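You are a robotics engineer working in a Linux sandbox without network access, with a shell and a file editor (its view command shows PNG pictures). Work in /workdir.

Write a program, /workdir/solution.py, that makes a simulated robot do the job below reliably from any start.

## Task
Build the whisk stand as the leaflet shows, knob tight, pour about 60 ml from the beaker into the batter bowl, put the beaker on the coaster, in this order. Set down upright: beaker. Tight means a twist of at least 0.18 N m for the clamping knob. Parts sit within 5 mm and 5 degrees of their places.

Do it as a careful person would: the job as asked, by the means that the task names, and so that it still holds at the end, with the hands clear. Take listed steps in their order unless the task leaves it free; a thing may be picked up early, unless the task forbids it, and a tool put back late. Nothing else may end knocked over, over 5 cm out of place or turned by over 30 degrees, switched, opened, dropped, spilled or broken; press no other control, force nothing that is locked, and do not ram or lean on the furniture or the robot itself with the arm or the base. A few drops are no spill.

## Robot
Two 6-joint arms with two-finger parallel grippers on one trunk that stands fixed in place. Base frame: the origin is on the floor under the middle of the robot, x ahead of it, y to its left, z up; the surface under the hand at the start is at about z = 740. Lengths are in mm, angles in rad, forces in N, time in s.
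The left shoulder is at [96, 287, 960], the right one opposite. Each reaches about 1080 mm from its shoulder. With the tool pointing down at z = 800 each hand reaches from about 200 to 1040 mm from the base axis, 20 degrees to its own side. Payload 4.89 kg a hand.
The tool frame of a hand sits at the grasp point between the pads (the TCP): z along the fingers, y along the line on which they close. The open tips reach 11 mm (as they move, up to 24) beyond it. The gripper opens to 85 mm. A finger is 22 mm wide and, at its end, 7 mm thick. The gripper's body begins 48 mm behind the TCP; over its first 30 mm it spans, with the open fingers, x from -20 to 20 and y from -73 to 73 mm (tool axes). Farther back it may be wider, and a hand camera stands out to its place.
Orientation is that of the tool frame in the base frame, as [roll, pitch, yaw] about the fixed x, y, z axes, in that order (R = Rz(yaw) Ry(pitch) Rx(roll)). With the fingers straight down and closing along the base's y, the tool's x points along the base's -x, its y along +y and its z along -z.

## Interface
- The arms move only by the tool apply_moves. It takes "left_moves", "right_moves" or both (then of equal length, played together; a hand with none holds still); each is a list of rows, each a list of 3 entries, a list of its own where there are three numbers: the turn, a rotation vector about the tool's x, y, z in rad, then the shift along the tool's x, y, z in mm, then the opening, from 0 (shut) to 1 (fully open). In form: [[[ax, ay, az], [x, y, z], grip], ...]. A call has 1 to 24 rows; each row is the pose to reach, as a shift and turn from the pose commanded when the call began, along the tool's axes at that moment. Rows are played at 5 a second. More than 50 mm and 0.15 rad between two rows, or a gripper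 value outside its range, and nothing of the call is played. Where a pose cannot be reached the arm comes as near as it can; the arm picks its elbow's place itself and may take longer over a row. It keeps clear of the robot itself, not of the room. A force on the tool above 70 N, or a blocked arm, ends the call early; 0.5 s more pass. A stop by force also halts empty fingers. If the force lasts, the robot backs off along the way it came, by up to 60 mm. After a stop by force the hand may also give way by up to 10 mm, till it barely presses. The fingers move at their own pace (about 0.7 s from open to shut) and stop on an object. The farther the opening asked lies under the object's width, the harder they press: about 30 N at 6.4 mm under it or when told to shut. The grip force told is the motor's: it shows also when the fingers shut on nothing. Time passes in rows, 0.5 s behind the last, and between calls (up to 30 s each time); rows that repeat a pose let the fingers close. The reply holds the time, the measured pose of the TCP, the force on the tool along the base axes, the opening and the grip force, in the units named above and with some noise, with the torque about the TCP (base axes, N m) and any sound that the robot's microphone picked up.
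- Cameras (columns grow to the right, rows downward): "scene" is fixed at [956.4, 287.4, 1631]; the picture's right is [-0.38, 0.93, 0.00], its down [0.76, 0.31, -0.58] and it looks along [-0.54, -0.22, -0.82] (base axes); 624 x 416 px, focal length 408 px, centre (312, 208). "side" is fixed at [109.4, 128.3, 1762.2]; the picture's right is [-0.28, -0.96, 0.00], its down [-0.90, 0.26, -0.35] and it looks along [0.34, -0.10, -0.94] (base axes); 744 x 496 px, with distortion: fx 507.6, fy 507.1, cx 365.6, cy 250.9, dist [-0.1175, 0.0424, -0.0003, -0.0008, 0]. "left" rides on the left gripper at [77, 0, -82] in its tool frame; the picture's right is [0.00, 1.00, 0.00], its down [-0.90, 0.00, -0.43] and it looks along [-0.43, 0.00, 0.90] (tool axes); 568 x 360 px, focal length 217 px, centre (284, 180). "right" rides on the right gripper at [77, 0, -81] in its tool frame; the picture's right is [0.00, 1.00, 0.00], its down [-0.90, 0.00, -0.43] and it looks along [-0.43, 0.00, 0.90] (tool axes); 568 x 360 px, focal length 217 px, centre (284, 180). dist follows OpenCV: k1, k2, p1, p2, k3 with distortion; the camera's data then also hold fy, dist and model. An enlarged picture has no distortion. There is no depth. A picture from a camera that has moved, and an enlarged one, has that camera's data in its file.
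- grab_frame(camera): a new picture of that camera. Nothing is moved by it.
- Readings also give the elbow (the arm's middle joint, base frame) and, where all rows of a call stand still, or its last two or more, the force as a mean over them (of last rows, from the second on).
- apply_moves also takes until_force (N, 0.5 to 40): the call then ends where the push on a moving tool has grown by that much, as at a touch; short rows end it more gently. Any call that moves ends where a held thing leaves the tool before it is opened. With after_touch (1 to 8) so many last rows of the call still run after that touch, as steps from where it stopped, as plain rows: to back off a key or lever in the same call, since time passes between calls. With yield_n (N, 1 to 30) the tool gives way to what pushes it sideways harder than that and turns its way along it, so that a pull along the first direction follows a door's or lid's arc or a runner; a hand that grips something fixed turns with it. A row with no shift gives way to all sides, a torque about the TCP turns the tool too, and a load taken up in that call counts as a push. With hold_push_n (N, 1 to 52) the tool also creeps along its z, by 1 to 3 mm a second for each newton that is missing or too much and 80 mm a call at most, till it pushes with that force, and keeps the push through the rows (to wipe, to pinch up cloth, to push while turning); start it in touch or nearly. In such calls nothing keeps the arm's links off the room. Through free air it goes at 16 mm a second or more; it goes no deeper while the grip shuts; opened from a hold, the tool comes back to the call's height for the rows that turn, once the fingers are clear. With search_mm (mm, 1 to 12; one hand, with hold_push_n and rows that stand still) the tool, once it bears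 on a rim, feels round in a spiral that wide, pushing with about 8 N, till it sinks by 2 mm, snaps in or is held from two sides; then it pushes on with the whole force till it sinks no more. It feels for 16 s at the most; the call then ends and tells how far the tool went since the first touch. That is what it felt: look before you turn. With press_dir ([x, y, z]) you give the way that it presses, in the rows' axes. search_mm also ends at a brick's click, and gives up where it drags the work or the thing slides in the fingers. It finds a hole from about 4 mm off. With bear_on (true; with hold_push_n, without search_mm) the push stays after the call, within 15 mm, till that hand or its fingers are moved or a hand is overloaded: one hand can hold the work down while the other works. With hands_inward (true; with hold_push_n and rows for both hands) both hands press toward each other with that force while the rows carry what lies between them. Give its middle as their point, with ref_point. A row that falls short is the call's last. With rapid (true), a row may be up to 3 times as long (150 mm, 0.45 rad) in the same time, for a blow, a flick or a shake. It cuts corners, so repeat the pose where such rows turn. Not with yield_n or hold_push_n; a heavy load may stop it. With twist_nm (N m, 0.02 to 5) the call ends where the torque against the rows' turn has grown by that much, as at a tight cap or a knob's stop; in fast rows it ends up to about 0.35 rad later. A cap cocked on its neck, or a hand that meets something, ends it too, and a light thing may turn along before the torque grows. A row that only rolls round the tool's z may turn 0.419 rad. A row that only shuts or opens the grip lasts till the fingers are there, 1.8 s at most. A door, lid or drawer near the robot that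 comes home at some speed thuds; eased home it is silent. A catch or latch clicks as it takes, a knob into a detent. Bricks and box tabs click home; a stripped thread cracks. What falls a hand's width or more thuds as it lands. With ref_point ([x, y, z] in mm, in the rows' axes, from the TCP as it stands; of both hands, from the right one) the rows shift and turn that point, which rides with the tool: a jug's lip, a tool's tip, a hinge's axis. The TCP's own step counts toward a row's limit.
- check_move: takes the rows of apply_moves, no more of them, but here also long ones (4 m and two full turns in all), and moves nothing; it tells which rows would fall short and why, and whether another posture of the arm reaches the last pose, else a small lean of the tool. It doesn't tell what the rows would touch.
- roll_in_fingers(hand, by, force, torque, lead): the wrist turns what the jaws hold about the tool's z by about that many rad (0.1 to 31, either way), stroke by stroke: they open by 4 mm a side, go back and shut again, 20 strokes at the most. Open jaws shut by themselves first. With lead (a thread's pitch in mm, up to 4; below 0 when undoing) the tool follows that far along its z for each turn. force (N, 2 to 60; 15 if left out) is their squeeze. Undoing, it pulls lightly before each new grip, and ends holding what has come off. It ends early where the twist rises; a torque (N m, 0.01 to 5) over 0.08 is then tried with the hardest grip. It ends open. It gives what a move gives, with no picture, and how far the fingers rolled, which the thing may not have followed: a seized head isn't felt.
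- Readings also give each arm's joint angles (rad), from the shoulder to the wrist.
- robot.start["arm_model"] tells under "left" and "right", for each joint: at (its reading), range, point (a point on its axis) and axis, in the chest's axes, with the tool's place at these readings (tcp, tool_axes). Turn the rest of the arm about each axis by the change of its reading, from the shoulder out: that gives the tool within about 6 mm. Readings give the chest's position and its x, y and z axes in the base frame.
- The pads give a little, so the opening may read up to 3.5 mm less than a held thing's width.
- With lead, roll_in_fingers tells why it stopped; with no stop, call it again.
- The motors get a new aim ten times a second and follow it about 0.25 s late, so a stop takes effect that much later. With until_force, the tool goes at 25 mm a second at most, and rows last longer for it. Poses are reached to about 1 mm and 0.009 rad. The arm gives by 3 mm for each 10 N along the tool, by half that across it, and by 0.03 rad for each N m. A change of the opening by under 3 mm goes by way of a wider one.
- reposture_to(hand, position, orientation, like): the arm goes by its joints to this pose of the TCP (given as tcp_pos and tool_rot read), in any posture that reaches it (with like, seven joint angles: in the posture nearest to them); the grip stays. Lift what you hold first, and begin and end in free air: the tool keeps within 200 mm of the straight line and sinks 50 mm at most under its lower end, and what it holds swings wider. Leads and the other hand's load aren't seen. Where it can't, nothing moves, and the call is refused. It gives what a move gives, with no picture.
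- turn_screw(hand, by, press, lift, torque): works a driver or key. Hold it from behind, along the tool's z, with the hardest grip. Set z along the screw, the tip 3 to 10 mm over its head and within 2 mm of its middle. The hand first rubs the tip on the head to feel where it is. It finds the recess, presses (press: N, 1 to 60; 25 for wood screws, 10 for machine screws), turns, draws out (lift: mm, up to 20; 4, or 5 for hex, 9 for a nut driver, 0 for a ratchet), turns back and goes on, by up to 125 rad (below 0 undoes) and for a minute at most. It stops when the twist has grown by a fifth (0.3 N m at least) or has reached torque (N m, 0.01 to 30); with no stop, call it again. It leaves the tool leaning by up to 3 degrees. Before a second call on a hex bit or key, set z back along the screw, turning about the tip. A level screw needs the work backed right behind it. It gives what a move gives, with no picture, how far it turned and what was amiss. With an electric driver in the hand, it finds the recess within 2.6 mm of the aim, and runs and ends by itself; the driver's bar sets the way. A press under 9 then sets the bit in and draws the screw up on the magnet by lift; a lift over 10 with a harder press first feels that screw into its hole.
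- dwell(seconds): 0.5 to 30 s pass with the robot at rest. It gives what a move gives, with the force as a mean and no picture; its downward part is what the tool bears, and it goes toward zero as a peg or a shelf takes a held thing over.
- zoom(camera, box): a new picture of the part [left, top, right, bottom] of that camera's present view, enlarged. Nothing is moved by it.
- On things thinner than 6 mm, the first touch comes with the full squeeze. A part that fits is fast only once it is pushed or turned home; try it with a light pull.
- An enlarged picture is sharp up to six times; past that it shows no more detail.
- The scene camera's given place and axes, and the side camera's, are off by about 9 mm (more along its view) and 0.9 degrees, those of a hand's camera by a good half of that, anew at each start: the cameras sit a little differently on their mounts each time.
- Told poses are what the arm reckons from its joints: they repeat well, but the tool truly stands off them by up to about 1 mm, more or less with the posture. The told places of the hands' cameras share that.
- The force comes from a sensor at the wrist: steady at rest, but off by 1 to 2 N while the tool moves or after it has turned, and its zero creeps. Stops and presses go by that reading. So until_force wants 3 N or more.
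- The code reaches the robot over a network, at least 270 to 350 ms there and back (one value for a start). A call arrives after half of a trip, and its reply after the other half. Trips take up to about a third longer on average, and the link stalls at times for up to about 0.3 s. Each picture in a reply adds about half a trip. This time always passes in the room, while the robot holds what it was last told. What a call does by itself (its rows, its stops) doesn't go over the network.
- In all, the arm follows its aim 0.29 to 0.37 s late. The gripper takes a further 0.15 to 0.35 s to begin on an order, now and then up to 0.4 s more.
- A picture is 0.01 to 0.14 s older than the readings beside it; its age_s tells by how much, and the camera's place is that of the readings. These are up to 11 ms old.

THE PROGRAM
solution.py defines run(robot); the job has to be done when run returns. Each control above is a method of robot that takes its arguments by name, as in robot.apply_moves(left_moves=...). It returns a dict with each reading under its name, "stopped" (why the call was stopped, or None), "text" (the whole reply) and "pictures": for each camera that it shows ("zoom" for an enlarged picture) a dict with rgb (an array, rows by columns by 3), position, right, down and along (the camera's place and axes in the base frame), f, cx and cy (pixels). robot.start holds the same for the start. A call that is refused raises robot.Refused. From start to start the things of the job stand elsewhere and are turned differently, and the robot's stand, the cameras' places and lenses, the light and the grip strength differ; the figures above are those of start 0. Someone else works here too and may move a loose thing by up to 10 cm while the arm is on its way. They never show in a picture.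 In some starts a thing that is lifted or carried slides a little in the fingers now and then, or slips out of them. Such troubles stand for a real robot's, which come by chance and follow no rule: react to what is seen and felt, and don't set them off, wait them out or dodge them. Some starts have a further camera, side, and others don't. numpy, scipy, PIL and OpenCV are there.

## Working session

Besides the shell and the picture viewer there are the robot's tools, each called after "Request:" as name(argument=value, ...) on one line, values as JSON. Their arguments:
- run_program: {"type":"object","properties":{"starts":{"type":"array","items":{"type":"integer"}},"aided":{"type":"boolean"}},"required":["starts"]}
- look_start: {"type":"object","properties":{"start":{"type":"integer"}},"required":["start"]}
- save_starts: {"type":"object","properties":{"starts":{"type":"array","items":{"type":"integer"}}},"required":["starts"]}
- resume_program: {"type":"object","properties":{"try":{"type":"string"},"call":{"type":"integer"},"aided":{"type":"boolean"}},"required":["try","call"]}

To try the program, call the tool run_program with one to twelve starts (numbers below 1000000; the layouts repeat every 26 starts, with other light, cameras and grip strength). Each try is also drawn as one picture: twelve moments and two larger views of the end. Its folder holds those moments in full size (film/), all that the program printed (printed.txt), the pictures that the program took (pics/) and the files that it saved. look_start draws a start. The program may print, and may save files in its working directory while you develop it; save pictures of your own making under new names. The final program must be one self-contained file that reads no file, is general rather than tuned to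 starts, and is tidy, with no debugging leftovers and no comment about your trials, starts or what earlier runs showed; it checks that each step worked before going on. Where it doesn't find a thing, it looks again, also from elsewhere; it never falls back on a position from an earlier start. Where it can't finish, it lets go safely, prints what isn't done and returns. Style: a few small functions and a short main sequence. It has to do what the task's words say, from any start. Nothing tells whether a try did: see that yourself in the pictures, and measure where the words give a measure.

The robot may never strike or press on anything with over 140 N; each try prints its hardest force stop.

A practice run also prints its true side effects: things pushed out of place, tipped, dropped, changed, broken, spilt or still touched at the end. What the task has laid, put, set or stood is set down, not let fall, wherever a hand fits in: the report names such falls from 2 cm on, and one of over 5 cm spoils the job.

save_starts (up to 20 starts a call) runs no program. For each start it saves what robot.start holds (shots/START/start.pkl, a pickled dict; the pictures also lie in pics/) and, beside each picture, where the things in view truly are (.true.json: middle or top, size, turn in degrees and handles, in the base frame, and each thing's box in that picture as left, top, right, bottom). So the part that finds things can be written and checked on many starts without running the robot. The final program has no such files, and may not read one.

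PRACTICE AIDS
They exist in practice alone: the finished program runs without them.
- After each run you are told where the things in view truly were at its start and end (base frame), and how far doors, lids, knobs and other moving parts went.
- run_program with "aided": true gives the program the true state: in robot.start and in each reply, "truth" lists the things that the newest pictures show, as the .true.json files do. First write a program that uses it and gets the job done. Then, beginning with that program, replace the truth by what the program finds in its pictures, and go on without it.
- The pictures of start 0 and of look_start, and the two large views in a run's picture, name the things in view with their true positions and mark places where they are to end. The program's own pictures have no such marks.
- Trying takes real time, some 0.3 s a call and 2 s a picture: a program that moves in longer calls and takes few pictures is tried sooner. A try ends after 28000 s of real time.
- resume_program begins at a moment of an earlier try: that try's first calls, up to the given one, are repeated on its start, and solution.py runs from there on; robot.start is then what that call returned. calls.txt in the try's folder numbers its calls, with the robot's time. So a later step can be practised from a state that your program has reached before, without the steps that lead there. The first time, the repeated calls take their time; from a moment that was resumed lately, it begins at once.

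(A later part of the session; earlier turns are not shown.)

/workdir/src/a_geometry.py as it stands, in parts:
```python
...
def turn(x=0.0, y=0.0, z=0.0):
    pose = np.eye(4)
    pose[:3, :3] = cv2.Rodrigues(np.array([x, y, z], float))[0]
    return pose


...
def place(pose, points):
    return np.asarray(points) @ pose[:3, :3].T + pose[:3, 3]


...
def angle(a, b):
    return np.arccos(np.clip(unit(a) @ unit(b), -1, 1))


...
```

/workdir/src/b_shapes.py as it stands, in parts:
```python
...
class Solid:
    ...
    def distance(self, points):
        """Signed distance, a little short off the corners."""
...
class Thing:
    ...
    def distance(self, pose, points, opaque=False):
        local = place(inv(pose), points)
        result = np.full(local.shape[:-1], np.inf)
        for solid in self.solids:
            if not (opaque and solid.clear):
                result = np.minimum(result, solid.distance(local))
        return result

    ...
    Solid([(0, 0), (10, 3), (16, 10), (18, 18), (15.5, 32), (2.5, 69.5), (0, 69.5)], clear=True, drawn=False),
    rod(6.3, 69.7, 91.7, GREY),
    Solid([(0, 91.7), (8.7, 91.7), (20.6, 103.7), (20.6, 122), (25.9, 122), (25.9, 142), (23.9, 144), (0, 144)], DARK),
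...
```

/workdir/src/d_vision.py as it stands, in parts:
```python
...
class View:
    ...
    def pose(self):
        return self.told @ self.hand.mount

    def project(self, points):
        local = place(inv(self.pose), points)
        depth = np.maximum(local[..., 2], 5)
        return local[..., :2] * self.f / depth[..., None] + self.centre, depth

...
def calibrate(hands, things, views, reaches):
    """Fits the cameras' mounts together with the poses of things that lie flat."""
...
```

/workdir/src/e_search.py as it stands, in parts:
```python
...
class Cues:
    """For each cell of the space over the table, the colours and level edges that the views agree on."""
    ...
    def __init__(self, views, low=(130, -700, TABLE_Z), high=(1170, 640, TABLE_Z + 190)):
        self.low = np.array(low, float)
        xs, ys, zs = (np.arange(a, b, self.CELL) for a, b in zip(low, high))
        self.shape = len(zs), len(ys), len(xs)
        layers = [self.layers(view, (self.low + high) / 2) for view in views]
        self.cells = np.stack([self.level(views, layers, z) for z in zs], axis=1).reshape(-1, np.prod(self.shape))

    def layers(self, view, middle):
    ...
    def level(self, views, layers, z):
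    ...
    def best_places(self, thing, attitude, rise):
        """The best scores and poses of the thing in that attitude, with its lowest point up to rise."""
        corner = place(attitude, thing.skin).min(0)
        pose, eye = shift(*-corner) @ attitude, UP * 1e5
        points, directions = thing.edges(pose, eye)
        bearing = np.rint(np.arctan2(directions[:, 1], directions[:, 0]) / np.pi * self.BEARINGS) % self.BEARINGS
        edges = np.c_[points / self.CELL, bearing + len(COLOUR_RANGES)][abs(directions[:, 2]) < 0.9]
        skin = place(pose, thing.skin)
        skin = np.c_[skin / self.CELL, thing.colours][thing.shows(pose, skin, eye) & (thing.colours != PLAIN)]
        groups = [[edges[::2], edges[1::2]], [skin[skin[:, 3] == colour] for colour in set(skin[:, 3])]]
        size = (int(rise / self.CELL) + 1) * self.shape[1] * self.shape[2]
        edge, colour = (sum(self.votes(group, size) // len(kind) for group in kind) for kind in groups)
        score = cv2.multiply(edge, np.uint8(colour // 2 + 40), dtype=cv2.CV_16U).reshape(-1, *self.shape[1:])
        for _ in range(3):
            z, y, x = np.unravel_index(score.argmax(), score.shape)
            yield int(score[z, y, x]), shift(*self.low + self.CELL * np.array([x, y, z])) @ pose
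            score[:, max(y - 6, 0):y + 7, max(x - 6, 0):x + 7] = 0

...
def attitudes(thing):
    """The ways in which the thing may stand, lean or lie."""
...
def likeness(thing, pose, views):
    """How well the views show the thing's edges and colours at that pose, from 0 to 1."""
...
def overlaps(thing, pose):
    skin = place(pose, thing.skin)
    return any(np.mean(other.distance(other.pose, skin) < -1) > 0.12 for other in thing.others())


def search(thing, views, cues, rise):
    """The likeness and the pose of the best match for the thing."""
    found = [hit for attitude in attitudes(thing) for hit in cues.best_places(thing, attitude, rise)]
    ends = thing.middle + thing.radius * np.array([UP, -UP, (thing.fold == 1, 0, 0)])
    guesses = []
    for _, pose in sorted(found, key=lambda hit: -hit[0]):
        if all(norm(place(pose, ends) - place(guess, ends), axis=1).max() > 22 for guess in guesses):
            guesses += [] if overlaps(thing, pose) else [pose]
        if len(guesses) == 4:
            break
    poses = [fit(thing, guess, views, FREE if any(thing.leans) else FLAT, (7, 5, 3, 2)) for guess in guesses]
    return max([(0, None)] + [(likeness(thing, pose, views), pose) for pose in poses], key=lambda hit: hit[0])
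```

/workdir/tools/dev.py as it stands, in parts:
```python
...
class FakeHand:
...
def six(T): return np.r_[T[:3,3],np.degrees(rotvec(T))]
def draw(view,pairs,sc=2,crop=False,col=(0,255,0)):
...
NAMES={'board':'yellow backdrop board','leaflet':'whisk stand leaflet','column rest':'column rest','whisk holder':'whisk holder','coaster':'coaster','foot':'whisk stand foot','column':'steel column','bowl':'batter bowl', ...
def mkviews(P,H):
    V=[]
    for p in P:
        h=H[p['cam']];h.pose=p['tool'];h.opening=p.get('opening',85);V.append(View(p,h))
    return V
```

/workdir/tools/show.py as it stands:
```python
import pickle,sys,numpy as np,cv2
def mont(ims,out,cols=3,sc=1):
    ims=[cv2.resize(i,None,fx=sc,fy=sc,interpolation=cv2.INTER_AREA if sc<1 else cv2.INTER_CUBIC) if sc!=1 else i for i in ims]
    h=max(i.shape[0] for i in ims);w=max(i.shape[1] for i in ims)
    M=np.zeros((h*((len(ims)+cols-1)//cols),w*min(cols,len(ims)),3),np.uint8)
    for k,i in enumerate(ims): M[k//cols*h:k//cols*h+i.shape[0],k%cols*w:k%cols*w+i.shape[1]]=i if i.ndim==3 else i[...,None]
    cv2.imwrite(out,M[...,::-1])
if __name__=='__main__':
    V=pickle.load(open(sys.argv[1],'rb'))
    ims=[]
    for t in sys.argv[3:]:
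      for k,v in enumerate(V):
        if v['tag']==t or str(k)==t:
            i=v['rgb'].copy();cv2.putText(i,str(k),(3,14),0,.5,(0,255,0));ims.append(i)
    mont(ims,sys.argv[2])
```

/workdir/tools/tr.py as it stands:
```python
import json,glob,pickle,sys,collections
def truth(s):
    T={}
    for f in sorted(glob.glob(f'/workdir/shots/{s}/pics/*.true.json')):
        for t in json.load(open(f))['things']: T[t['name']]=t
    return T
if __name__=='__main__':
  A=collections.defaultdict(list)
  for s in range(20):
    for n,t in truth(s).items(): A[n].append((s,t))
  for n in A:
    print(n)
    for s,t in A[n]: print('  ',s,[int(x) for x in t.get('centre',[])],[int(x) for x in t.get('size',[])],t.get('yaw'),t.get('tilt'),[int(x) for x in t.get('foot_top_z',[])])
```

```bash
cd /workdir && cat > tmp/t1.py <<'EOF'
exec(open('/workdir/tools/dev.py').read())
cv2.setNumThreads(1)
for s in sys.argv[1:]:
    P=pickle.load(open(sorted(glob.glob(f'runs/00[5789]_start{s}/views.pkl'))[0],'rb'))[:12]
    H={h:FakeHand(h) for h in('right','left')};V=mkviews(P,H);T=truth(s)
    for t in THINGS:t.pose=None
    t0=time.time();c=Cues(V,high=(1170,640,TABLE_Z+70));t1=time.time()
    BOARD.pose=search(BOARD,V,c,0)[1]
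    calibrate(list(H.values()),[BOARD],V,(25,15,10,6))
    FOOT.pose=search(FOOT,V,c,8)[1]
    calibrate(list(H.values()),[BOARD,FOOT],V,(10,6,4,3,2));t2=time.time()
    V=mkviews(P,H);c=Cues(V);print(s,six(H['right'].mount),six(H['left'].mount),round(t1-t0,1),round(t2-t1,1),round(time.time()-t2,1))
    out=''
    for t in THINGS[1:]:
        t0=time.time();sc,t.pose=search(t,V,c,60 if t in(WHISK,KNOB) else 12);g=T.get(NAMES[t.name])
        if t.pose is None: out+=' %s NONE'%t.name;continue
        e=norm(t.centre-g['centre']) if g and t is not LEAFLET else 0;dt=abs(np.degrees(angle(t.pose[:3,2],UP))-g['tilt']) if g and t is not LEAFLET else 0
        out+=' %s %.2f%s'%(t.name[-6:],sc,'(%.0f,%.0f)!!'%(e,dt) if e>4 or dt>5 else '')
    print(out,flush=True)
    pickle.dump(({h:H[h].mount for h in H},{t.name:t.pose for t in THINGS}),open(f'tmp/found{s}.pkl','wb'))
    mont([draw(v,[(t,t.pose) for t in THINGS],1.5) for v in (V[0],V[1],V[3],V[9])],'tmp/a.png',2)
EOF
(python3 tmp/t1.py 0 1 2 3 4 6 7 9 > tmp/o1.txt 2>&1 &  python3 tmp/t1.py 10 11 12 13 16 17 18 19 > tmp/o2.txt 2>&1; wait); cat tmp/o1.txt tmp/o2.txt
```

```text
0 [ 4.97 -1.43 -8.15 -0.08 -0.35  0.12] [ 0.37  0.31  3.29 -0.39 -0.32 -0.28] 5.8 3.6 12.2
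 foot 0.68 eaflet 0.79 oaster 0.82 n rest 0.23(466,0)!! bowl 0.28 beaker 0.46 attery 0.48 er arm 0.63 motor 0.49 whisk 0.43 knob 0.51 column 0.24(382,90)!! holder 0.38(5,0)!!
1 [ 3.2   1.15  3.27 -0.36  0.04  0.06] [-1.52  0.2  -2.95 -0.06  0.13 -0.4 ] 4.9 2.4 9.8
 foot 0.36(52,0)!! eaflet 0.79 oaster 0.82 n rest 0.53 bowl 0.26 beaker 0.50 attery 0.45 er arm 0.57 motor 0.51 whisk 0.40 knob 0.17(204,8)!! column 0.27(140,90)!! holder 0.32(4,0)!!
2 [ 2.3   3.87 -3.9  -0.18 -0.23 -0.19] [-1.26 -3.68  8.28  0.43  0.51  0.59] 4.9 3.5 10.7
 foot 0.70 eaflet 0.81 oaster 0.81 n rest 0.22(560,0)!! bowl 0.27 beaker 0.50 attery 0.48 er arm 0.57 motor 0.45 whisk 0.20(250,5)!! knob 0.45 column 0.23(837,90)!! holder 0.36(4,0)!!
3 [ 0.86  5.2  -3.47  0.22 -0.25  0.11] [ 2.43 -2.84  2.59  0.19 -0.13  0.25] 5.3 3.3 9.5
 foot 0.67 eaflet 0.83 oaster 0.78 n rest 0.60 bowl 0.25 beaker 0.53 attery 0.42 er arm 0.52 motor 0.40 whisk 0.42 knob 0.11(189,6)!! column 0.38(371,92)!! holder 0.32
4 [-6.2   1.48 -6.12  0.18  0.43 -0.49] [ 0.51  0.54 12.78  0.26 -0.5   0.11] 4.5 2.5 9.6
 foot 0.69 eaflet 0.83 oaster 0.83 n rest 0.64 bowl 0.30 beaker 0.50 attery 0.46 er arm 0.63 motor 0.73 whisk 0.54 knob NONE column 0.24(421,87)!! holder 0.36
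6 [  0.07  -2.38 -10.61   0.1   -0.39   0.15] [ 2.72 -1.54 -7.67  0.15  0.12 -0.33] 4.0 2.3 7.1
 foot 0.69 eaflet 0.84 oaster 0.82 n rest 0.60 bowl 0.27 beaker 0.49 attery 0.53 er arm 0.63 motor 0.75 whisk 0.39 knob 0.56 column 0.62 holder 0.36
7 [-4.51  4.47 -3.61 -0.18  0.12 -0.18] [ 2.33 -5.53 -1.21 -0.51 -0.1   0.16] 3.6 2.3 7.5
 foot 0.66 eaflet 0.82 oaster 0.76 n rest 0.54 bowl 0.25 beaker 0.45 attery 0.35 er arm 0.55 motor 0.61 whisk 0.42 knob 0.46 column 0.24(722,87)!! holder 0.30(4,0)!!
9 [ 1.68  2.4  -2.55 -0.27 -0.47 -0.01] [-1.66 -2.15 -5.64 -0.04 -0.17 -0.41] 3.5 2.6 7.6
 foot 0.69 eaflet 0.81 oaster 0.79 n rest 0.64 bowl 0.26 beaker 0.48 attery 0.54 er arm 0.51 motor 0.65 whisk 0.24(62,11)!! knob 0.56 column 0.60 holder 0.36(4,0)!!
10 [-4.14 -0.28 -3.13 -0.39 -0.25  0.02] [-6.69  1.48  8.54 -0.23 -0.09  0.02] 5.7 2.7 11.7
 foot 0.65 eaflet 0.78 oaster 0.73 n rest 0.61 bowl 0.29 beaker 0.56 attery 0.52 er arm 0.55 motor 0.44 whisk 0.49 knob NONE column 0.23(333,93)!! holder 0.35(5,0)!!
11 [ 1.94 -0.46 -0.47  0.28  0.11  0.35] [ 1.33  4.97 -1.23 -0.18 -0.65  0.15] 4.9 2.9 8.6
 foot 0.33(76,0)!! eaflet 0.79 oaster 0.79 n rest 0.65 bowl 0.24 beaker 0.46 attery 0.42 er arm 0.64 motor 0.60 whisk 0.45 knob 0.46 column 0.32(208,90)!! holder 0.33
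12 [ 0.45 -0.73  0.87  0.19  0.19  0.08] [-5.14  4.22  9.41  0.23  0.13 -0.2 ] 5.1 3.3 10.3
 foot 0.71 eaflet 0.89 oaster 0.83 n rest 0.66 bowl 0.28 beaker 0.43 attery 0.50 er arm 0.64 motor 0.68 whisk 0.28(372,11)!! knob 0.57 column 0.27(632,85)!! holder 0.36
13 [ -2.12 -10.72   4.7    0.59  -0.16   0.58] [ 1.05 -0.29  9.16 -0.37  0.62 -0.2 ] 5.1 3.1 9.0
 foot 0.71 eaflet 0.84 oaster 0.86 n rest 0.61 bowl 0.27 beaker 0.49 attery 0.43 er arm 0.26(12,1)!! motor 0.57 whisk 0.16(436,10)!! knob 0.44(1,5)!! column 0.60 holder 0.40
16 [-0.73  0.44  6.15 -1.03  0.1   0.21] [-5.07 -0.24  8.45 -0.16  0.3  -0.05] 3.7 2.2 8.4
 foot 0.68 eaflet 0.81 oaster 0.81 n rest 0.54 bowl 0.23 beaker 0.38 attery 0.42 er arm 0.59 motor 0.62 whisk 0.35 knob NONE column 0.22(894,82)!! holder 0.33(4,0)!!
17 [-4.55 -4.89 -0.61  0.12  0.09  0.17] [ 3.97 -0.41 -5.55 -0.2  -0.77 -0.07] 5.3 3.2 8.5
 foot 0.64 eaflet 0.82 oaster 0.70 n rest 0.64 bowl 0.20 beaker 0.40 attery 0.49 er arm 0.48 motor 0.46 whisk 0.29(63,22)!! knob 0.44 column 0.56 holder 0.29(4,0)!!
18 [ -2.7    4.29 -13.99  -0.19  -0.05  -0.14] [ 1.65 -2.05  4.77  0.18  0.18 -0.17] 3.4 2.1 7.2
 foot 0.72 eaflet 0.87 oaster 0.84 n rest 0.68 bowl 0.29 beaker 0.53 attery 0.45 er arm 0.65 motor 0.49 whisk 0.33(354,14)!! knob 0.60 column 0.26(868,78)!! holder 0.36
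19 [-0.06  2.33  4.62  0.39 -0.05 -0.17] [-3.31 -4.11  0.96 -0.77  0.23 -0.13] 3.8 2.2 7.2
 foot 0.70 eaflet 0.87 oaster 0.82 n rest 0.62 bowl 0.27 beaker 0.49 attery 0.43 er arm 0.61 motor 0.68 whisk 0.46 knob 0.47 column 0.54 holder 0.33
```

```bash
cd /workdir && python3 - <<'EOF'
import re
p='src/e_search.py';s=open(p).read()
s=s.replace('''        self.cells = np.stack([self.level(views, layers, z) for z in zs], axis=1).reshape(-1, np.prod(self.shape))
''','''        self.grid = np.stack([self.level(views, layers, z) for z in zs], axis=1)
        self.grid *= self.over_table()
        self.cells = self.grid.reshape(len(self.grid), -1)

    def over_table(self):
        top = cv2.morphologyEx(np.uint8(self.grid[YELLOW, 0] + self.grid[WOOD, 0] > 3), cv2.MORPH_OPEN, np.ones((9, 9)))
        return cv2.dilate(cv2.fillConvexPoly(top, cv2.convexHull(cv2.findNonZero(top)), 1), np.ones((15, 15)))

    def strike(self, thing):
        """Takes out the cues that a found thing explains."""
        margin = 30 if thing is LEAFLET else 3
        skin = place(thing.pose, thing.skin) - self.low
        low = np.clip((skin.min(0) - margin - 8) // self.CELL, 0, self.shape[::-1]).astype(int)
        high = np.clip((skin.max(0) + margin + 8) // self.CELL, 0, self.shape[::-1]).astype(int)
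        cells = np.indices(high - low).reshape(3, -1).T + low
        x, y, z = cells[thing.distance(thing.pose, self.low + self.CELL * cells) < margin].T
        self.grid[:, z, y, x] = 0
''')
s=s[:s.index('def search(')]+'''def guesses(thing, cues, rise):
    """Distinct likely poses, the best first, upright and other ones in turn."""
    hits = [hit for attitude in attitudes(thing) for hit in cues.best_places(thing, attitude, rise)]
    ends = thing.middle + thing.radius * np.array([UP, -UP, (thing.fold == 1, 0, 0)])
    kinds = [], []
    for _, pose in sorted(hits, key=lambda hit: -hit[0]):
        kind = kinds[int(pose[2, 2] < 0.8)]
        if len(kind) < 10 and all(norm(place(pose, ends) - place(guess, ends), axis=1).max() > 30 for guess in kind):
            kind.append(pose)
    return [pose for pair in itertools.zip_longest(*kinds) for pose in pair if pose is not None]


def search(thing, views, cues, rise):
    """The likeness and the pose of the best match for the thing."""
    best = 0, None
    for tried, guess in enumerate(guesses(thing, cues, rise)):
        pose = fit(thing, guess, views, FREE if any(thing.leans) else FLAT, (7, 5, 3, 2))
        score = 0 if overlaps(thing, pose) else likeness(thing, pose, views)
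        if score > best[0]:
            best = score, pose
            thing.rank = tried
        if tried >= 3 and best[0] > 0.45:
            break
    return best
'''
s=s.replace("for _ in range(3):\n            z, y, x","for _ in range(4):\n            z, y, x")
s=s.replace("skin) < -1) > 0.12","skin) < -3) > 0.12")
open(p,'w').write(s)
p='tmp/t1.py';s=open(p).read()
s=s.replace("        e=norm(","        c.strike(t);e=norm(").replace("' %s %.2f%s'%(t.name[-6:],sc,","' %s %.2f#%d%s'%(t.name[-6:],sc,t.rank,")
open(p,'w').write(s)
EOF
(python3 tmp/t1.py 0 1 2 3 4 9 > tmp/o1.txt 2>&1 &  python3 tmp/t1.py 10 12 13 16 17 18 > tmp/o2.txt 2>&1; wait); cat tmp/o1.txt tmp/o2.txt
```

```text
0 [ 4.98 -1.43 -8.15 -0.08 -0.35  0.12] [ 0.37  0.32  3.29 -0.39 -0.32 -0.28] 5.6 4.7 11.5
 foot 0.68#0 eaflet 0.79#0 oaster 0.82#0 n rest 0.47#0 bowl 0.28#0 beaker 0.46#0 attery 0.48#0 er arm 0.63#0 motor 0.49#2 whisk 0.23#8(324,55)!! knob 0.51#0 column 0.52#0 holder 0.38#0(5,0)!!
1 [ 3.26  1.24  3.7  -0.32  0.03  0.05] [-1.21  0.63 -2.42  0.    0.1  -0.39] 3.5 2.9 6.8
 foot 0.69#0 eaflet 0.82#0 oaster 0.82#0 n rest 0.53#0 bowl 0.26#0 beaker 0.51#0 attery 0.45#0 er arm 0.57#0 motor 0.52#0 whisk 0.40#5 knob 0.49#0 column 0.53#0 holder 0.32#0(4,0)!!
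2 [ 2.3   3.87 -3.9  -0.18 -0.23 -0.19] [-1.26 -3.68  8.28  0.43  0.51  0.59] 3.1 2.4 6.7
 foot 0.70#0 eaflet 0.81#0 oaster 0.81#0 n rest 0.44#2 bowl 0.27#0 beaker 0.50#0 attery 0.48#0 er arm 0.57#0 motor 0.45#0 whisk 0.17#3(761,7)!! knob 0.45#0 column 0.53#0 holder 0.36#0(4,0)!!
3 [ 0.86  5.2  -3.47  0.22 -0.25  0.11] [ 2.43 -2.84  2.59  0.19 -0.13  0.25] 3.2 2.4 6.3
 foot 0.67#0 eaflet 0.83#0 oaster 0.78#0 n rest 0.60#0 bowl 0.25#0 beaker 0.53#0 attery 0.46#0 er arm 0.52#0 motor 0.40#2 whisk 0.42#10 knob 0.59#0 column 0.46#0 holder 0.32#0
4 [-6.2   1.48 -6.12  0.18  0.43 -0.49] [ 0.51  0.54 12.78  0.26 -0.5   0.11] 3.1 2.4 6.7
 foot 0.69#0 eaflet 0.83#0 oaster 0.83#0 n rest 0.64#0 bowl 0.29#0 beaker 0.50#0 attery 0.46#0 er arm 0.63#0 motor 0.73#0 whisk 0.54#1 knob 0.56#0 column 0.57#0 holder 0.36#0
9 [ 1.16  2.14 -2.09 -0.29 -0.42 -0.01] [-1.18 -1.97 -5.08 -0.01 -0.21 -0.41] 4.8 3.1 7.0
 foot 0.69#0 eaflet 0.83#0 oaster 0.79#0 n rest 0.65#0 bowl 0.27#0 beaker 0.47#0 attery 0.54#0 er arm 0.51#0 motor 0.66#3 whisk 0.48#9 knob 0.56#0 column 0.60#1 holder 0.36#0
10 [-4.13 -0.27 -3.08 -0.39 -0.25  0.02] [-6.69  1.48  8.58 -0.23 -0.09  0.02] 5.0 4.2 12.0
 foot 0.65#0 eaflet 0.78#0 oaster 0.73#0 n rest 0.61#0 bowl 0.29#0 beaker 0.56#0 attery 0.52#0 er arm 0.55#0 motor 0.44#2 whisk 0.50#3 knob 0.53#0 column 0.58#0 holder 0.35#0(5,0)!!
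12 [ 0.45 -0.73  0.87  0.19  0.19  0.08] [-5.14  4.22  9.41  0.23  0.13 -0.2 ] 3.5 2.5 6.8
 foot 0.71#0 eaflet 0.89#0 oaster 0.83#0 n rest 0.66#0 bowl 0.28#0 beaker 0.43#0 attery 0.51#0 er arm 0.64#0 motor 0.68#0 whisk 0.17#4(333,67)!! knob 0.57#0 column 0.62#0 holder 0.36#0
13 [ -2.13 -10.72   4.69   0.59  -0.16   0.58] [ 1.04 -0.3   9.15 -0.37  0.62 -0.2 ] 3.2 2.4 6.5
 foot 0.71#0 eaflet 0.84#0 oaster 0.73#0 n rest 0.61#0 bowl 0.27#0 beaker 0.49#0 attery 0.44#0 er arm 0.40#0 motor 0.57#0 whisk 0.44#9 knob 0.49#0 column 0.60#3 holder 0.40#0
16 [-0.73  0.44  6.15 -1.03  0.1   0.21] [-5.07 -0.24  8.45 -0.16  0.3  -0.05] 3.3 2.5 6.4
 foot 0.68#0 eaflet 0.81#0 oaster 0.80#0 n rest 0.54#0 bowl 0.23#0 beaker 0.38#0 attery 0.42#0 er arm 0.59#0 motor 0.62#1 whisk 0.35#12 knob 0.48#0 column 0.45#8 holder 0.33#0(4,0)!!
17 [-4.55 -4.89 -0.61  0.12  0.09  0.17] [ 3.97 -0.41 -5.55 -0.2  -0.77 -0.07] 3.2 2.4 7.0
 foot 0.64#0 eaflet 0.82#0 oaster 0.70#0 n rest 0.64#0 bowl 0.20#0 beaker 0.40#0 attery 0.49#0 er arm 0.48#0 motor 0.46#0 whisk 0.42#13 knob 0.44#0 column 0.56#0 holder 0.29#0(4,0)!!
18 [ -2.7    4.29 -13.99  -0.19  -0.05  -0.14] [ 1.65 -2.05  4.77  0.18  0.18 -0.17] 4.8 3.9 6.6
 foot 0.72#0 eaflet 0.87#0 oaster 0.83#0 n rest 0.68#0 bowl 0.29#0 beaker 0.53#0 attery 0.45#0 er arm 0.65#0 motor 0.49#2 whisk 0.47#17 knob 0.60#0 column 0.62#0 holder 0.36#0
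```

```bash
cd /workdir && cat >> tools/dev.py <<'EOF'
def load(s):
    P=pickle.load(open(sorted(glob.glob(f'/workdir/runs/00[5789]_start{s}/views.pkl'))[0],'rb'))[:12]
    H={h:FakeHand(h) for h in('right','left')};M,F=pickle.load(open(f'/workdir/tmp/found{s}.pkl','rb'))
    for h in H:H[h].mount=M[h]
    for t in THINGS:t.pose=F[t.name]
    return mkviews(P,H),H
def crop(v,c,r=110,n=200):
    (u,w),d=v.project(np.array(c,float));k=r*v.f/d
    return cv2.warpAffine(np.clip(v.rgb,0,255).astype(np.uint8),np.array([[2*k/n,0,u-k],[0,2*k/n,w-k]]),(n,n),flags=cv2.WARP_INVERSE_MAP|cv2.INTER_CUBIC)
EOF
cat > tmp/t2.py <<'EOF'
exec(open('/workdir/tools/dev.py').read())
I=[]
for s in sys.argv[1:]:
    V,H=load(s);g=truth(s)['geared whisk'];print(g)
    I+=[crop(v,g['centre'],n=150) for v in V]
    c=Cues(V);WHISK.pose=None
    for t in THINGS[1:]:
        if t.pose is not None:c.strike(t)
    hits=sorted([hit for a in attitudes(WHISK) for hit in c.best_places(WHISK,a,60)],key=lambda h:-h[0])
    n=0
    for k,(sc,p) in enumerate(hits):
        e=place(p,WHISK.middle)-g['centre']
        if k<3 or norm(e)<20 and n<3:
            n+=k>=3;q=fit(WHISK,p,V,FREE,(7,5,3,2));print(k,sc,e,np.degrees(angle(p[:3,2],UP)).round(),likeness(WHISK,q,V),overlaps(WHISK,q))
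mont(I,'tmp/a.png',12)
EOF
python3 tmp/t2.py 0 2 12 18
```

```text
{'name': 'geared whisk', 'centre': [734.0, -56.0, 763.0], 'size': [52.0, 52.0, 156.0], 'yaw': 178.0, 'tilt': 86, 'foot_top_z': [731.0, 795.0], 'box': [329, 132, 396, 160]}
0 7242 [-183.12  156.96   12.76] 96.0 0.11223448265864658 False
1 7200 [-201.53  149.53   12.76] 96.0 0.1151242624443969 True
2 7125 [-205.62  146.6    24.76] 96.0 0.12398829879389472 False
30 6603 [-2.11 -2.43  0.7 ] 84.0 0.43169961329443846 False
56 6210 [-2.11 -2.43  8.76] 96.0 0.4251647640577875 False
60 6188 [-3.1   0.96  0.7 ] 84.0 0.42768067030441126 False
{'name': 'geared whisk', 'centre': [303.0, -171.0, 815.0], 'size': [52.0, 52.0, 156.0], 'yaw': 25.0, 'tilt': 95, 'foot_top_z': [778.0, 853.0], 'box': [455, 248, 544, 296]}
0 8325 [161.38 261.6  -43.24] 96.0 0.1349210024406068 False
1 8281 [275.2  715.45 -35.24] 96.0 0.1706299387394017 False
2 8176 [160.97 267.72 -43.24] 96.0 0.1330333872162711 False
31 7560 [0.89 0.57 4.76] 96.0 0.5016081198327497 False
85 6867 [-4.12 -0.04  0.76] 96.0 0.5015138735671065 False
103 6760 [-4.1  -0.04  0.7 ] 84.0 0.5008064144805 False
{'name': 'geared whisk', 'centre': [1023.0, -171.0, 763.0], 'size': [52.0, 52.0, 156.0], 'yaw': 84.0, 'tilt': 86, 'foot_top_z': [721.0, 805.0], 'box': [475, 291, 530, 311]}
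0 8140 [-411.58  228.49    8.76] 96.0 0.1380762309840754 False
1 8030 [-418.62  225.6     8.76] 96.0 0.0970067950432602 True
2 7910 [-411.58  222.06    8.76] 96.0 0.1394222451048202 False
25 7154 [-3.07 -4.57  0.7 ] 84.0 0.5694704408889623 False
{'name': 'geared whisk', 'centre': [705.0, -295.0, 770.0], 'size': [52.0, 52.0, 156.0], 'yaw': 173.0, 'tilt': 85, 'foot_top_z': [731.0, 810.0], 'box': [572, 302, 600, 326]}
0 8512 [-97.58 300.49   1.76] 96.0 0.12847732877718265 False
1 8064 [-94.8  303.45   1.76] 96.0 0.1276966071102918 False
2 7881 [-90.8  303.68   1.76] 96.0 0.13512784240519893 False
16 7663 [ 1.99  1.17 -2.3 ] 84.0 0.4703251746742196 False
104 6633 [-5.11  1.46 -2.3 ] 84.0 0.47031414423753143 False
114 6534 [-5.11  1.3   5.76] 96.0 0.46971876516454236 False
```

View /workdir/tmp/a.png

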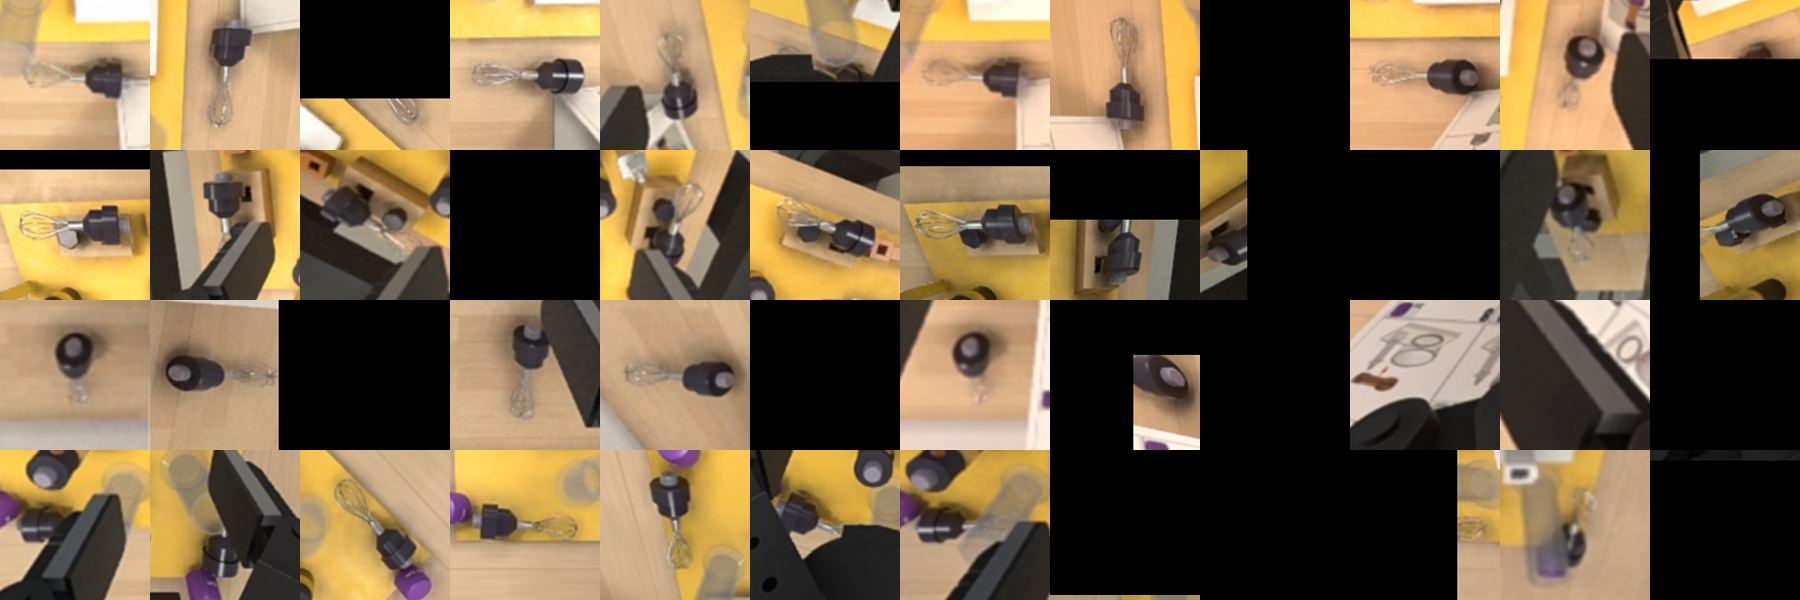

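```bash
cd /workdir && sed -i 's/rod(6.3, 69.7, 91.7, GREY)/rod(6.3, 69.7, 91.7)/' src/b_shapes.py && sed -i 's|np.uint8(colour // 2 + 40)|np.uint8(colour // 2 + 15)|' src/e_search.py
(python3 tmp/t1.py 0 1 2 3 4 9 6 7 > tmp/o1.txt 2>&1 &  python3 tmp/t1.py 10 12 13 16 17 18 11 19 > tmp/o2.txt 2>&1; wait); cat tmp/o1.txt tmp/o2.txt | cut -c1-250 | sed 's/\[.*//'
```

```text
0 
 foot 0.68#0 eaflet 0.79#0 oaster 0.82#0 n rest 0.46#0 bowl 0.28#0 beaker 0.46#0 attery 0.48#0 er arm 0.63#0 motor 0.49#2 whisk 0.49#1 knob 0.51#0 column 0.52#0 holder 0.38#0(5,0)!!
1 
 foot 0.69#0 eaflet 0.82#0 oaster 0.72#0 n rest 0.53#0 bowl 0.26#0 beaker 0.51#0 attery 0.45#0 er arm 0.57#0 motor 0.52#0 whisk 0.47#1 knob 0.49#0 column 0.53#0 holder 0.32#0(4,0)!!
2 
 foot 0.70#0 eaflet 0.81#0 oaster 0.81#0 n rest 0.44#4 bowl 0.27#6 beaker 0.50#0 attery 0.48#0 er arm 0.57#0 motor 0.45#0 whisk 0.54#11 knob 0.46#0 column 0.53#0 holder 0.36#0(4,0)!!
3 
 foot 0.67#0 eaflet 0.83#0 oaster 0.78#0 n rest 0.60#0 bowl 0.25#0 beaker 0.53#0 attery 0.46#0 er arm 0.52#0 motor 0.40#2 whisk 0.49#2 knob 0.59#0 column 0.46#0 holder 0.32#0
4 
 foot 0.69#0 eaflet 0.83#0 oaster 0.83#0 n rest 0.64#0 bowl 0.29#0 beaker 0.50#0 attery 0.46#0 er arm 0.63#0 motor 0.73#0 whisk 0.54#1 knob 0.56#0 column 0.57#0 holder 0.36#0
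9 
 foot 0.69#0 eaflet 0.83#0 oaster 0.79#0 n rest 0.65#0 bowl 0.26#0 beaker 0.47#0 attery 0.54#0 er arm 0.51#0 motor 0.66#3 whisk 0.48#11 knob 0.56#0 column 0.60#1 holder 0.36#0
6 
 foot 0.69#0 eaflet 0.84#0 oaster 0.82#0 n rest 0.60#0 bowl 0.27#0 beaker 0.49#0 attery 0.53#0 er arm 0.63#0 motor 0.75#3 whisk 0.52#0 knob 0.55#0 column 0.62#3 holder 0.36#0
7 
 foot 0.66#0 eaflet 0.82#0 oaster 0.76#0 n rest 0.54#0 bowl 0.25#0 beaker 0.45#0 attery 0.35#0 er arm 0.55#0 motor 0.61#3 whisk 0.46#1 knob 0.46#0 column 0.50#0 holder 0.30#0(4,0)!!
10 
 foot 0.65#0 eaflet 0.78#0 oaster 0.73#0 n rest 0.61#0 bowl 0.29#0 beaker 0.56#0 attery 0.52#0 er arm 0.55#0 motor 0.44#0 whisk 0.50#1 knob 0.53#0 column 0.58#0 holder 0.35#0(5,0)!!
12 
 foot 0.71#0 eaflet 0.89#0 oaster 0.83#0 n rest 0.66#0 bowl 0.28#0 beaker 0.43#0 attery 0.51#0 er arm 0.64#0 motor 0.68#0 whisk 0.59#5 knob 0.57#0 column 0.62#0 holder 0.36#0
13 
 foot 0.71#0 eaflet 0.84#0 oaster 0.86#0 n rest 0.61#0 bowl 0.27#2 beaker 0.49#0 attery 0.44#0 er arm 0.40#0 motor 0.57#0 whisk 0.51#1 knob 0.49#0 column 0.60#3 holder 0.40#0
16 
 foot 0.68#0 eaflet 0.81#0 oaster 0.80#0 n rest 0.54#0 bowl 0.23#0 beaker 0.38#0 attery 0.42#0 er arm 0.59#0 motor 0.62#1 whisk 0.46#0 knob 0.48#0 column 0.45#4 holder 0.33#0(4,0)!!
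17 
 foot 0.64#0 eaflet 0.82#0 oaster 0.70#0 n rest 0.64#0 bowl 0.20#0 beaker 0.40#0 attery 0.48#0 er arm 0.48#0 motor 0.46#0 whisk 0.49#1 knob 0.44#0 column 0.56#0 holder 0.29#0(4,0)!!
18 
 foot 0.72#0 eaflet 0.87#0 oaster 0.83#0 n rest 0.68#0 bowl 0.29#0 beaker 0.53#0 attery 0.45#0 er arm 0.65#0 motor 0.49#2 whisk 0.52#5 knob 0.60#0 column 0.62#0 holder 0.36#0
11 
Traceback (most recent call last):
  File "/workdir/tmp/t1.py", line 15, in <module>
    t0=time.time();sc,t.pose=search(t,V,c,60 if t in(WHISK,KNOB) else 12);g=T.get(NAMES
                             ~~~~~~^^^^^^^^^^^^^^^^^^^^^^^^^^^^^^^^^^^^^^
  File "/workdir/src/e_search.py", line 128, in search
    pose = fit(thing, guess, views, FREE if any(thing.leans) else FLAT, (7, 5, 3, 2))
  File "/workdir/src/d_vision.py", line 113, in fit
    lines, *rest = map(np.concatenate, zip(*(edge_rows(thing, frame @ local, view, reach) for view in views)))
                                       ~~~^^^^^^^^^^^^^^^^^^^^^^^^^^^^^^^^^^^^^^^^^^^^^^^^^^^^^^^^^^^^^^^^^^^
  File "/workdir/src/d_vision.py", line 113, in <genexpr>
    lines, *rest = map(np.concatenate, zip(*(edge_rows(thing, frame @ local, view, reach) for view in views)))
                                             ~~~~~~~~~^^^^^^^^^^^^^^^^^^^^^^^^^^^^^^^^^^^
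  File "/workdir/src/d_vision.py", line 88, in edge_rows
    points, across, gap, scale, clear = match_edges(view, *thing.edges(pose, view.pose
                                        ~~~~~~~~~~~^^^^^^^^^^^^^^^^^^^^^^^^^^^^^^^^^^^^^^^^^^^^^^^^^^^
  File "/workdir/src/d_vision.py", line 61, in match_edges
    seen = sample(view.free, pixels) > 0
           ~~~~~~^^^^^^^^^^^^^^^^^^^
  File "/workdir/src/d_vision.py", line 50, in sample
    flat = np.asarray(pixels, np.float32).reshape(len(pixels), -1, 2)
ValueError: cannot reshape array of size 0 into shape (0,newaxis,2)
```

```bash
cd /workdir && python3 - <<'EOF'
import pickle,numpy as np
for s in (0,3,7,12,17):
    S=pickle.load(open(f'shots/{s}/start.pkl','rb'))
    print(s,S['chest position'],list(S['pictures']),S['pictures']['scene']['position'],S['left_tcp_pos'],S['right_tcp_pos'])
print(list(S)); print(S['arm_model']['left']); print(S['text'][:600])
EOF
cat runs/007_start0/calls.txt | head -8; python3 tools/tr.py | grep -A20 -E "leaflet|towel" | cut -c1-90 | head -24
```

```text
0 [-0.1, -0.2, 960.1] ['scene', 'right', 'left', 'side'] [ 956.4  287.4 1631. ] [526.6, 406.6, 1120.3] [545.5, -127.6, 1133.3]
3 [-0.0, 0.2, 959.9] ['scene', 'right', 'left', 'side'] [ 113.5 -728.9 1533.4] [490.1, 272.5, 1164.2] [549.9, -277.9, 1164.8]
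7 [0.1, 0.1, 959.9] ['scene', 'right', 'left', 'side'] [  894.8 -1027.   1778.2] [521.3, 323.6, 1192.5] [535.0, -169.0, 1167.6]
12 [0.1, 0.0, 960.0] ['scene', 'right', 'left', 'side'] [ 186.5 -651.1 1542.1] [614.0, 339.9, 1148.5] [545.6, -127.4, 1156.4]
17 [-0.0, -0.0, 959.9] ['scene', 'right', 'left', 'side'] [ 949.8 -534.6 1577.5] [514.3, 222.8, 1145.6] [509.8, -233.7, 1117.1]
['stopped', 'text', 'clock', 'left_tcp_pos', 'left_tool_rot', 'left_wrist_force', 'left_moment', 'left_opening', 'left_gripper_force', 'left_joint angles', 'left_elbow', 'right_tcp_pos', 'right_tool_rot', 'right_wrist_force', 'right_moment', 'right_opening', 'right_gripper_force', 'right_joint angles', 'right_elbow', 'chest position', 'chest axes', 'pictures', 'arm_model']
{'at': [0.13561, -0.0356, 0.0, 1.59855, 1.56277, 1.57062, 0.13579], 'range': [[-2.96706, 2.96706], [-1.65806, 1.95477], [0.0, 0.0], [0.03491, 2.86234], [-1.15192, 4.76475], [-2.96706, 2.96706], [-3.05433, 3.05433]], 'point': [[60.0, 420.0, 0.0], [41.3, 283.3, 0.0], [41.3, 283.3, 0.0], [44.1, 415.1, 424.7], [432.5, 362.1, 427.8], [415.3, 236.3, 427.8], [514.4, 222.7, 327.7]], 'axis': [[0.0, 0.0, -1.0], [0.1352, 0.9908, 0.0], [0.0, 0.0, 0.0], [0.1352, 0.9908, 0.0], [-0.1352, -0.9908, 0.0], [0.9908, -0.1352, -0.0003], [0.0003, 0.0002, 1.0]], 'slides': [False, False, False, False, False, False, False], 'tcp': [514.3, 222.7, 185.7], 'tool_axes': [[-1.0, -0.0001, 0.0003], [-0.0001, 1.0, -0.0002], [-0.0003, -0.0002, -1.0]]}
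clock: 0.0
left_tcp_pos: [514.3, 222.8, 1145.6]
left_tool_rot: [3.142, 0.0, 3.141]
left_wrist_force: [0.0, 0.0, 0.0]
left_moment: [0.0, 0.0, 0.0]
left_opening: 85.2
left_gripper_force: 0.1
left_joint angles: [0.136, -0.035, 0.0, 1.599, 1.562, 1.571, 0.136]
left_elbow: [43.9, 415.1, 1385.0]
right_tcp_pos: [509.8, -233.7, 1117.1]
right_tool_rot: [3.141, 0.0, 3.14]
right_wrist_force: [0.0, 0.0, 0.0]
right_moment: [0.0, 0.0, 0.0]
right_opening: 85.2
right_gripper_force: 0.0
right_joint angles: [0.113, -0.054, 0.0, 1.689, 1.634, 1.571, 0.115]
right_elbow: [36.0, -415.9, 1384.1]
chest position: [-0.
1 2.7 s apply_moves
2 4.9 s apply_moves
3 5.2 s grab_frame
4 9.0 s apply_moves
5 9.4 s grab_frame
6 12.2 s apply_moves
7 12.5 s grab_frame
8 17.7 s apply_moves
tea towel
   0 [685, 547, 761] [] None None []
   8 [635, 397, 761] [] None None []
   11 [585, 497, 761] [] None None []
   12 [735, 497, 761] [] None None []
   13 [586, 497, 762] [] None None []
   14 [635, 597, 761] [] None None []
   15 [686, 447, 762] [] None None []
   16 [685, 597, 761] [] None None []
   19 [635, 397, 762] [] None None []
yellow backdrop board
   0 [518, 63, 744] [740, 320, 8] -89.0 0 [740, 749]
   2 [423, 58, 744] [740, 320, 8] -89.0 0 [740, 749]
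   4 [576, 105, 744] [740, 320, 8] -90.0 0 [740, 748]
   5 [671, 20, 744] [740, 320, 8] -90.0 0 [740, 748]
   8 [471, -80, 744] [740, 320, 8] -90.0 0 [740, 749]
   10 [475, -3, 744] [740, 320, 8] -91.0 0 [740, 748]
   11 [421, 20, 745] [740, 320, 8] -90.0 0 [740, 749]
   12 [571, 20, 744] [740, 320, 8] -90.0 0 [740, 749]
   13 [416, 6, 744] [740, 320, 8] -91.0 0 [740, 748]
   14 [471, 120, 745] [740, 320, 8] -90.0 0 [740, 749]
--
whisk stand leaflet
   1 [785, 151, 873] [420, 193, 265] -93.0 0 [740, 1005]
```

```bash
cd /workdir && cat > tmp/t3.py <<'EOF'
exec(open('/workdir/tools/dev.py').read())
I=[]
for s in (3,18,11):
    V,H=load(s);print(six(LEAFLET.pose),six(BOARD.pose),six(FOOT.pose))
    I+=[crop(V[k],LEAFLET.centre-[0,0,50],330,300) for k in (1,2,3,8,9,10)]
mont(I,'tmp/a.png',6)
EOF
python3 tmp/t3.py 2>&1 | tail -5
```

```text
[747.51 118.53 876.46  46.34 -46.81 -81.48] [469.82 -59.75 740.72  -0.13  -0.12  90.43] [ 541.18  -33.19  749.64    0.05    0.01 -101.96]
[838.87 125.53 874.46  47.16 -45.78 -79.44] [570.19 -29.63 739.67   0.33   0.09  90.03] [610.15 -32.71 748.6   -0.02   0.02 -90.  ]
[692.14 188.44 875.22  46.22 -46.81 -81.72] [ 420.06 -227.48  739.45    0.35   -0.57   89.97] [460.55  92.62 749.03  -0.02  -0.02  90.02]
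```

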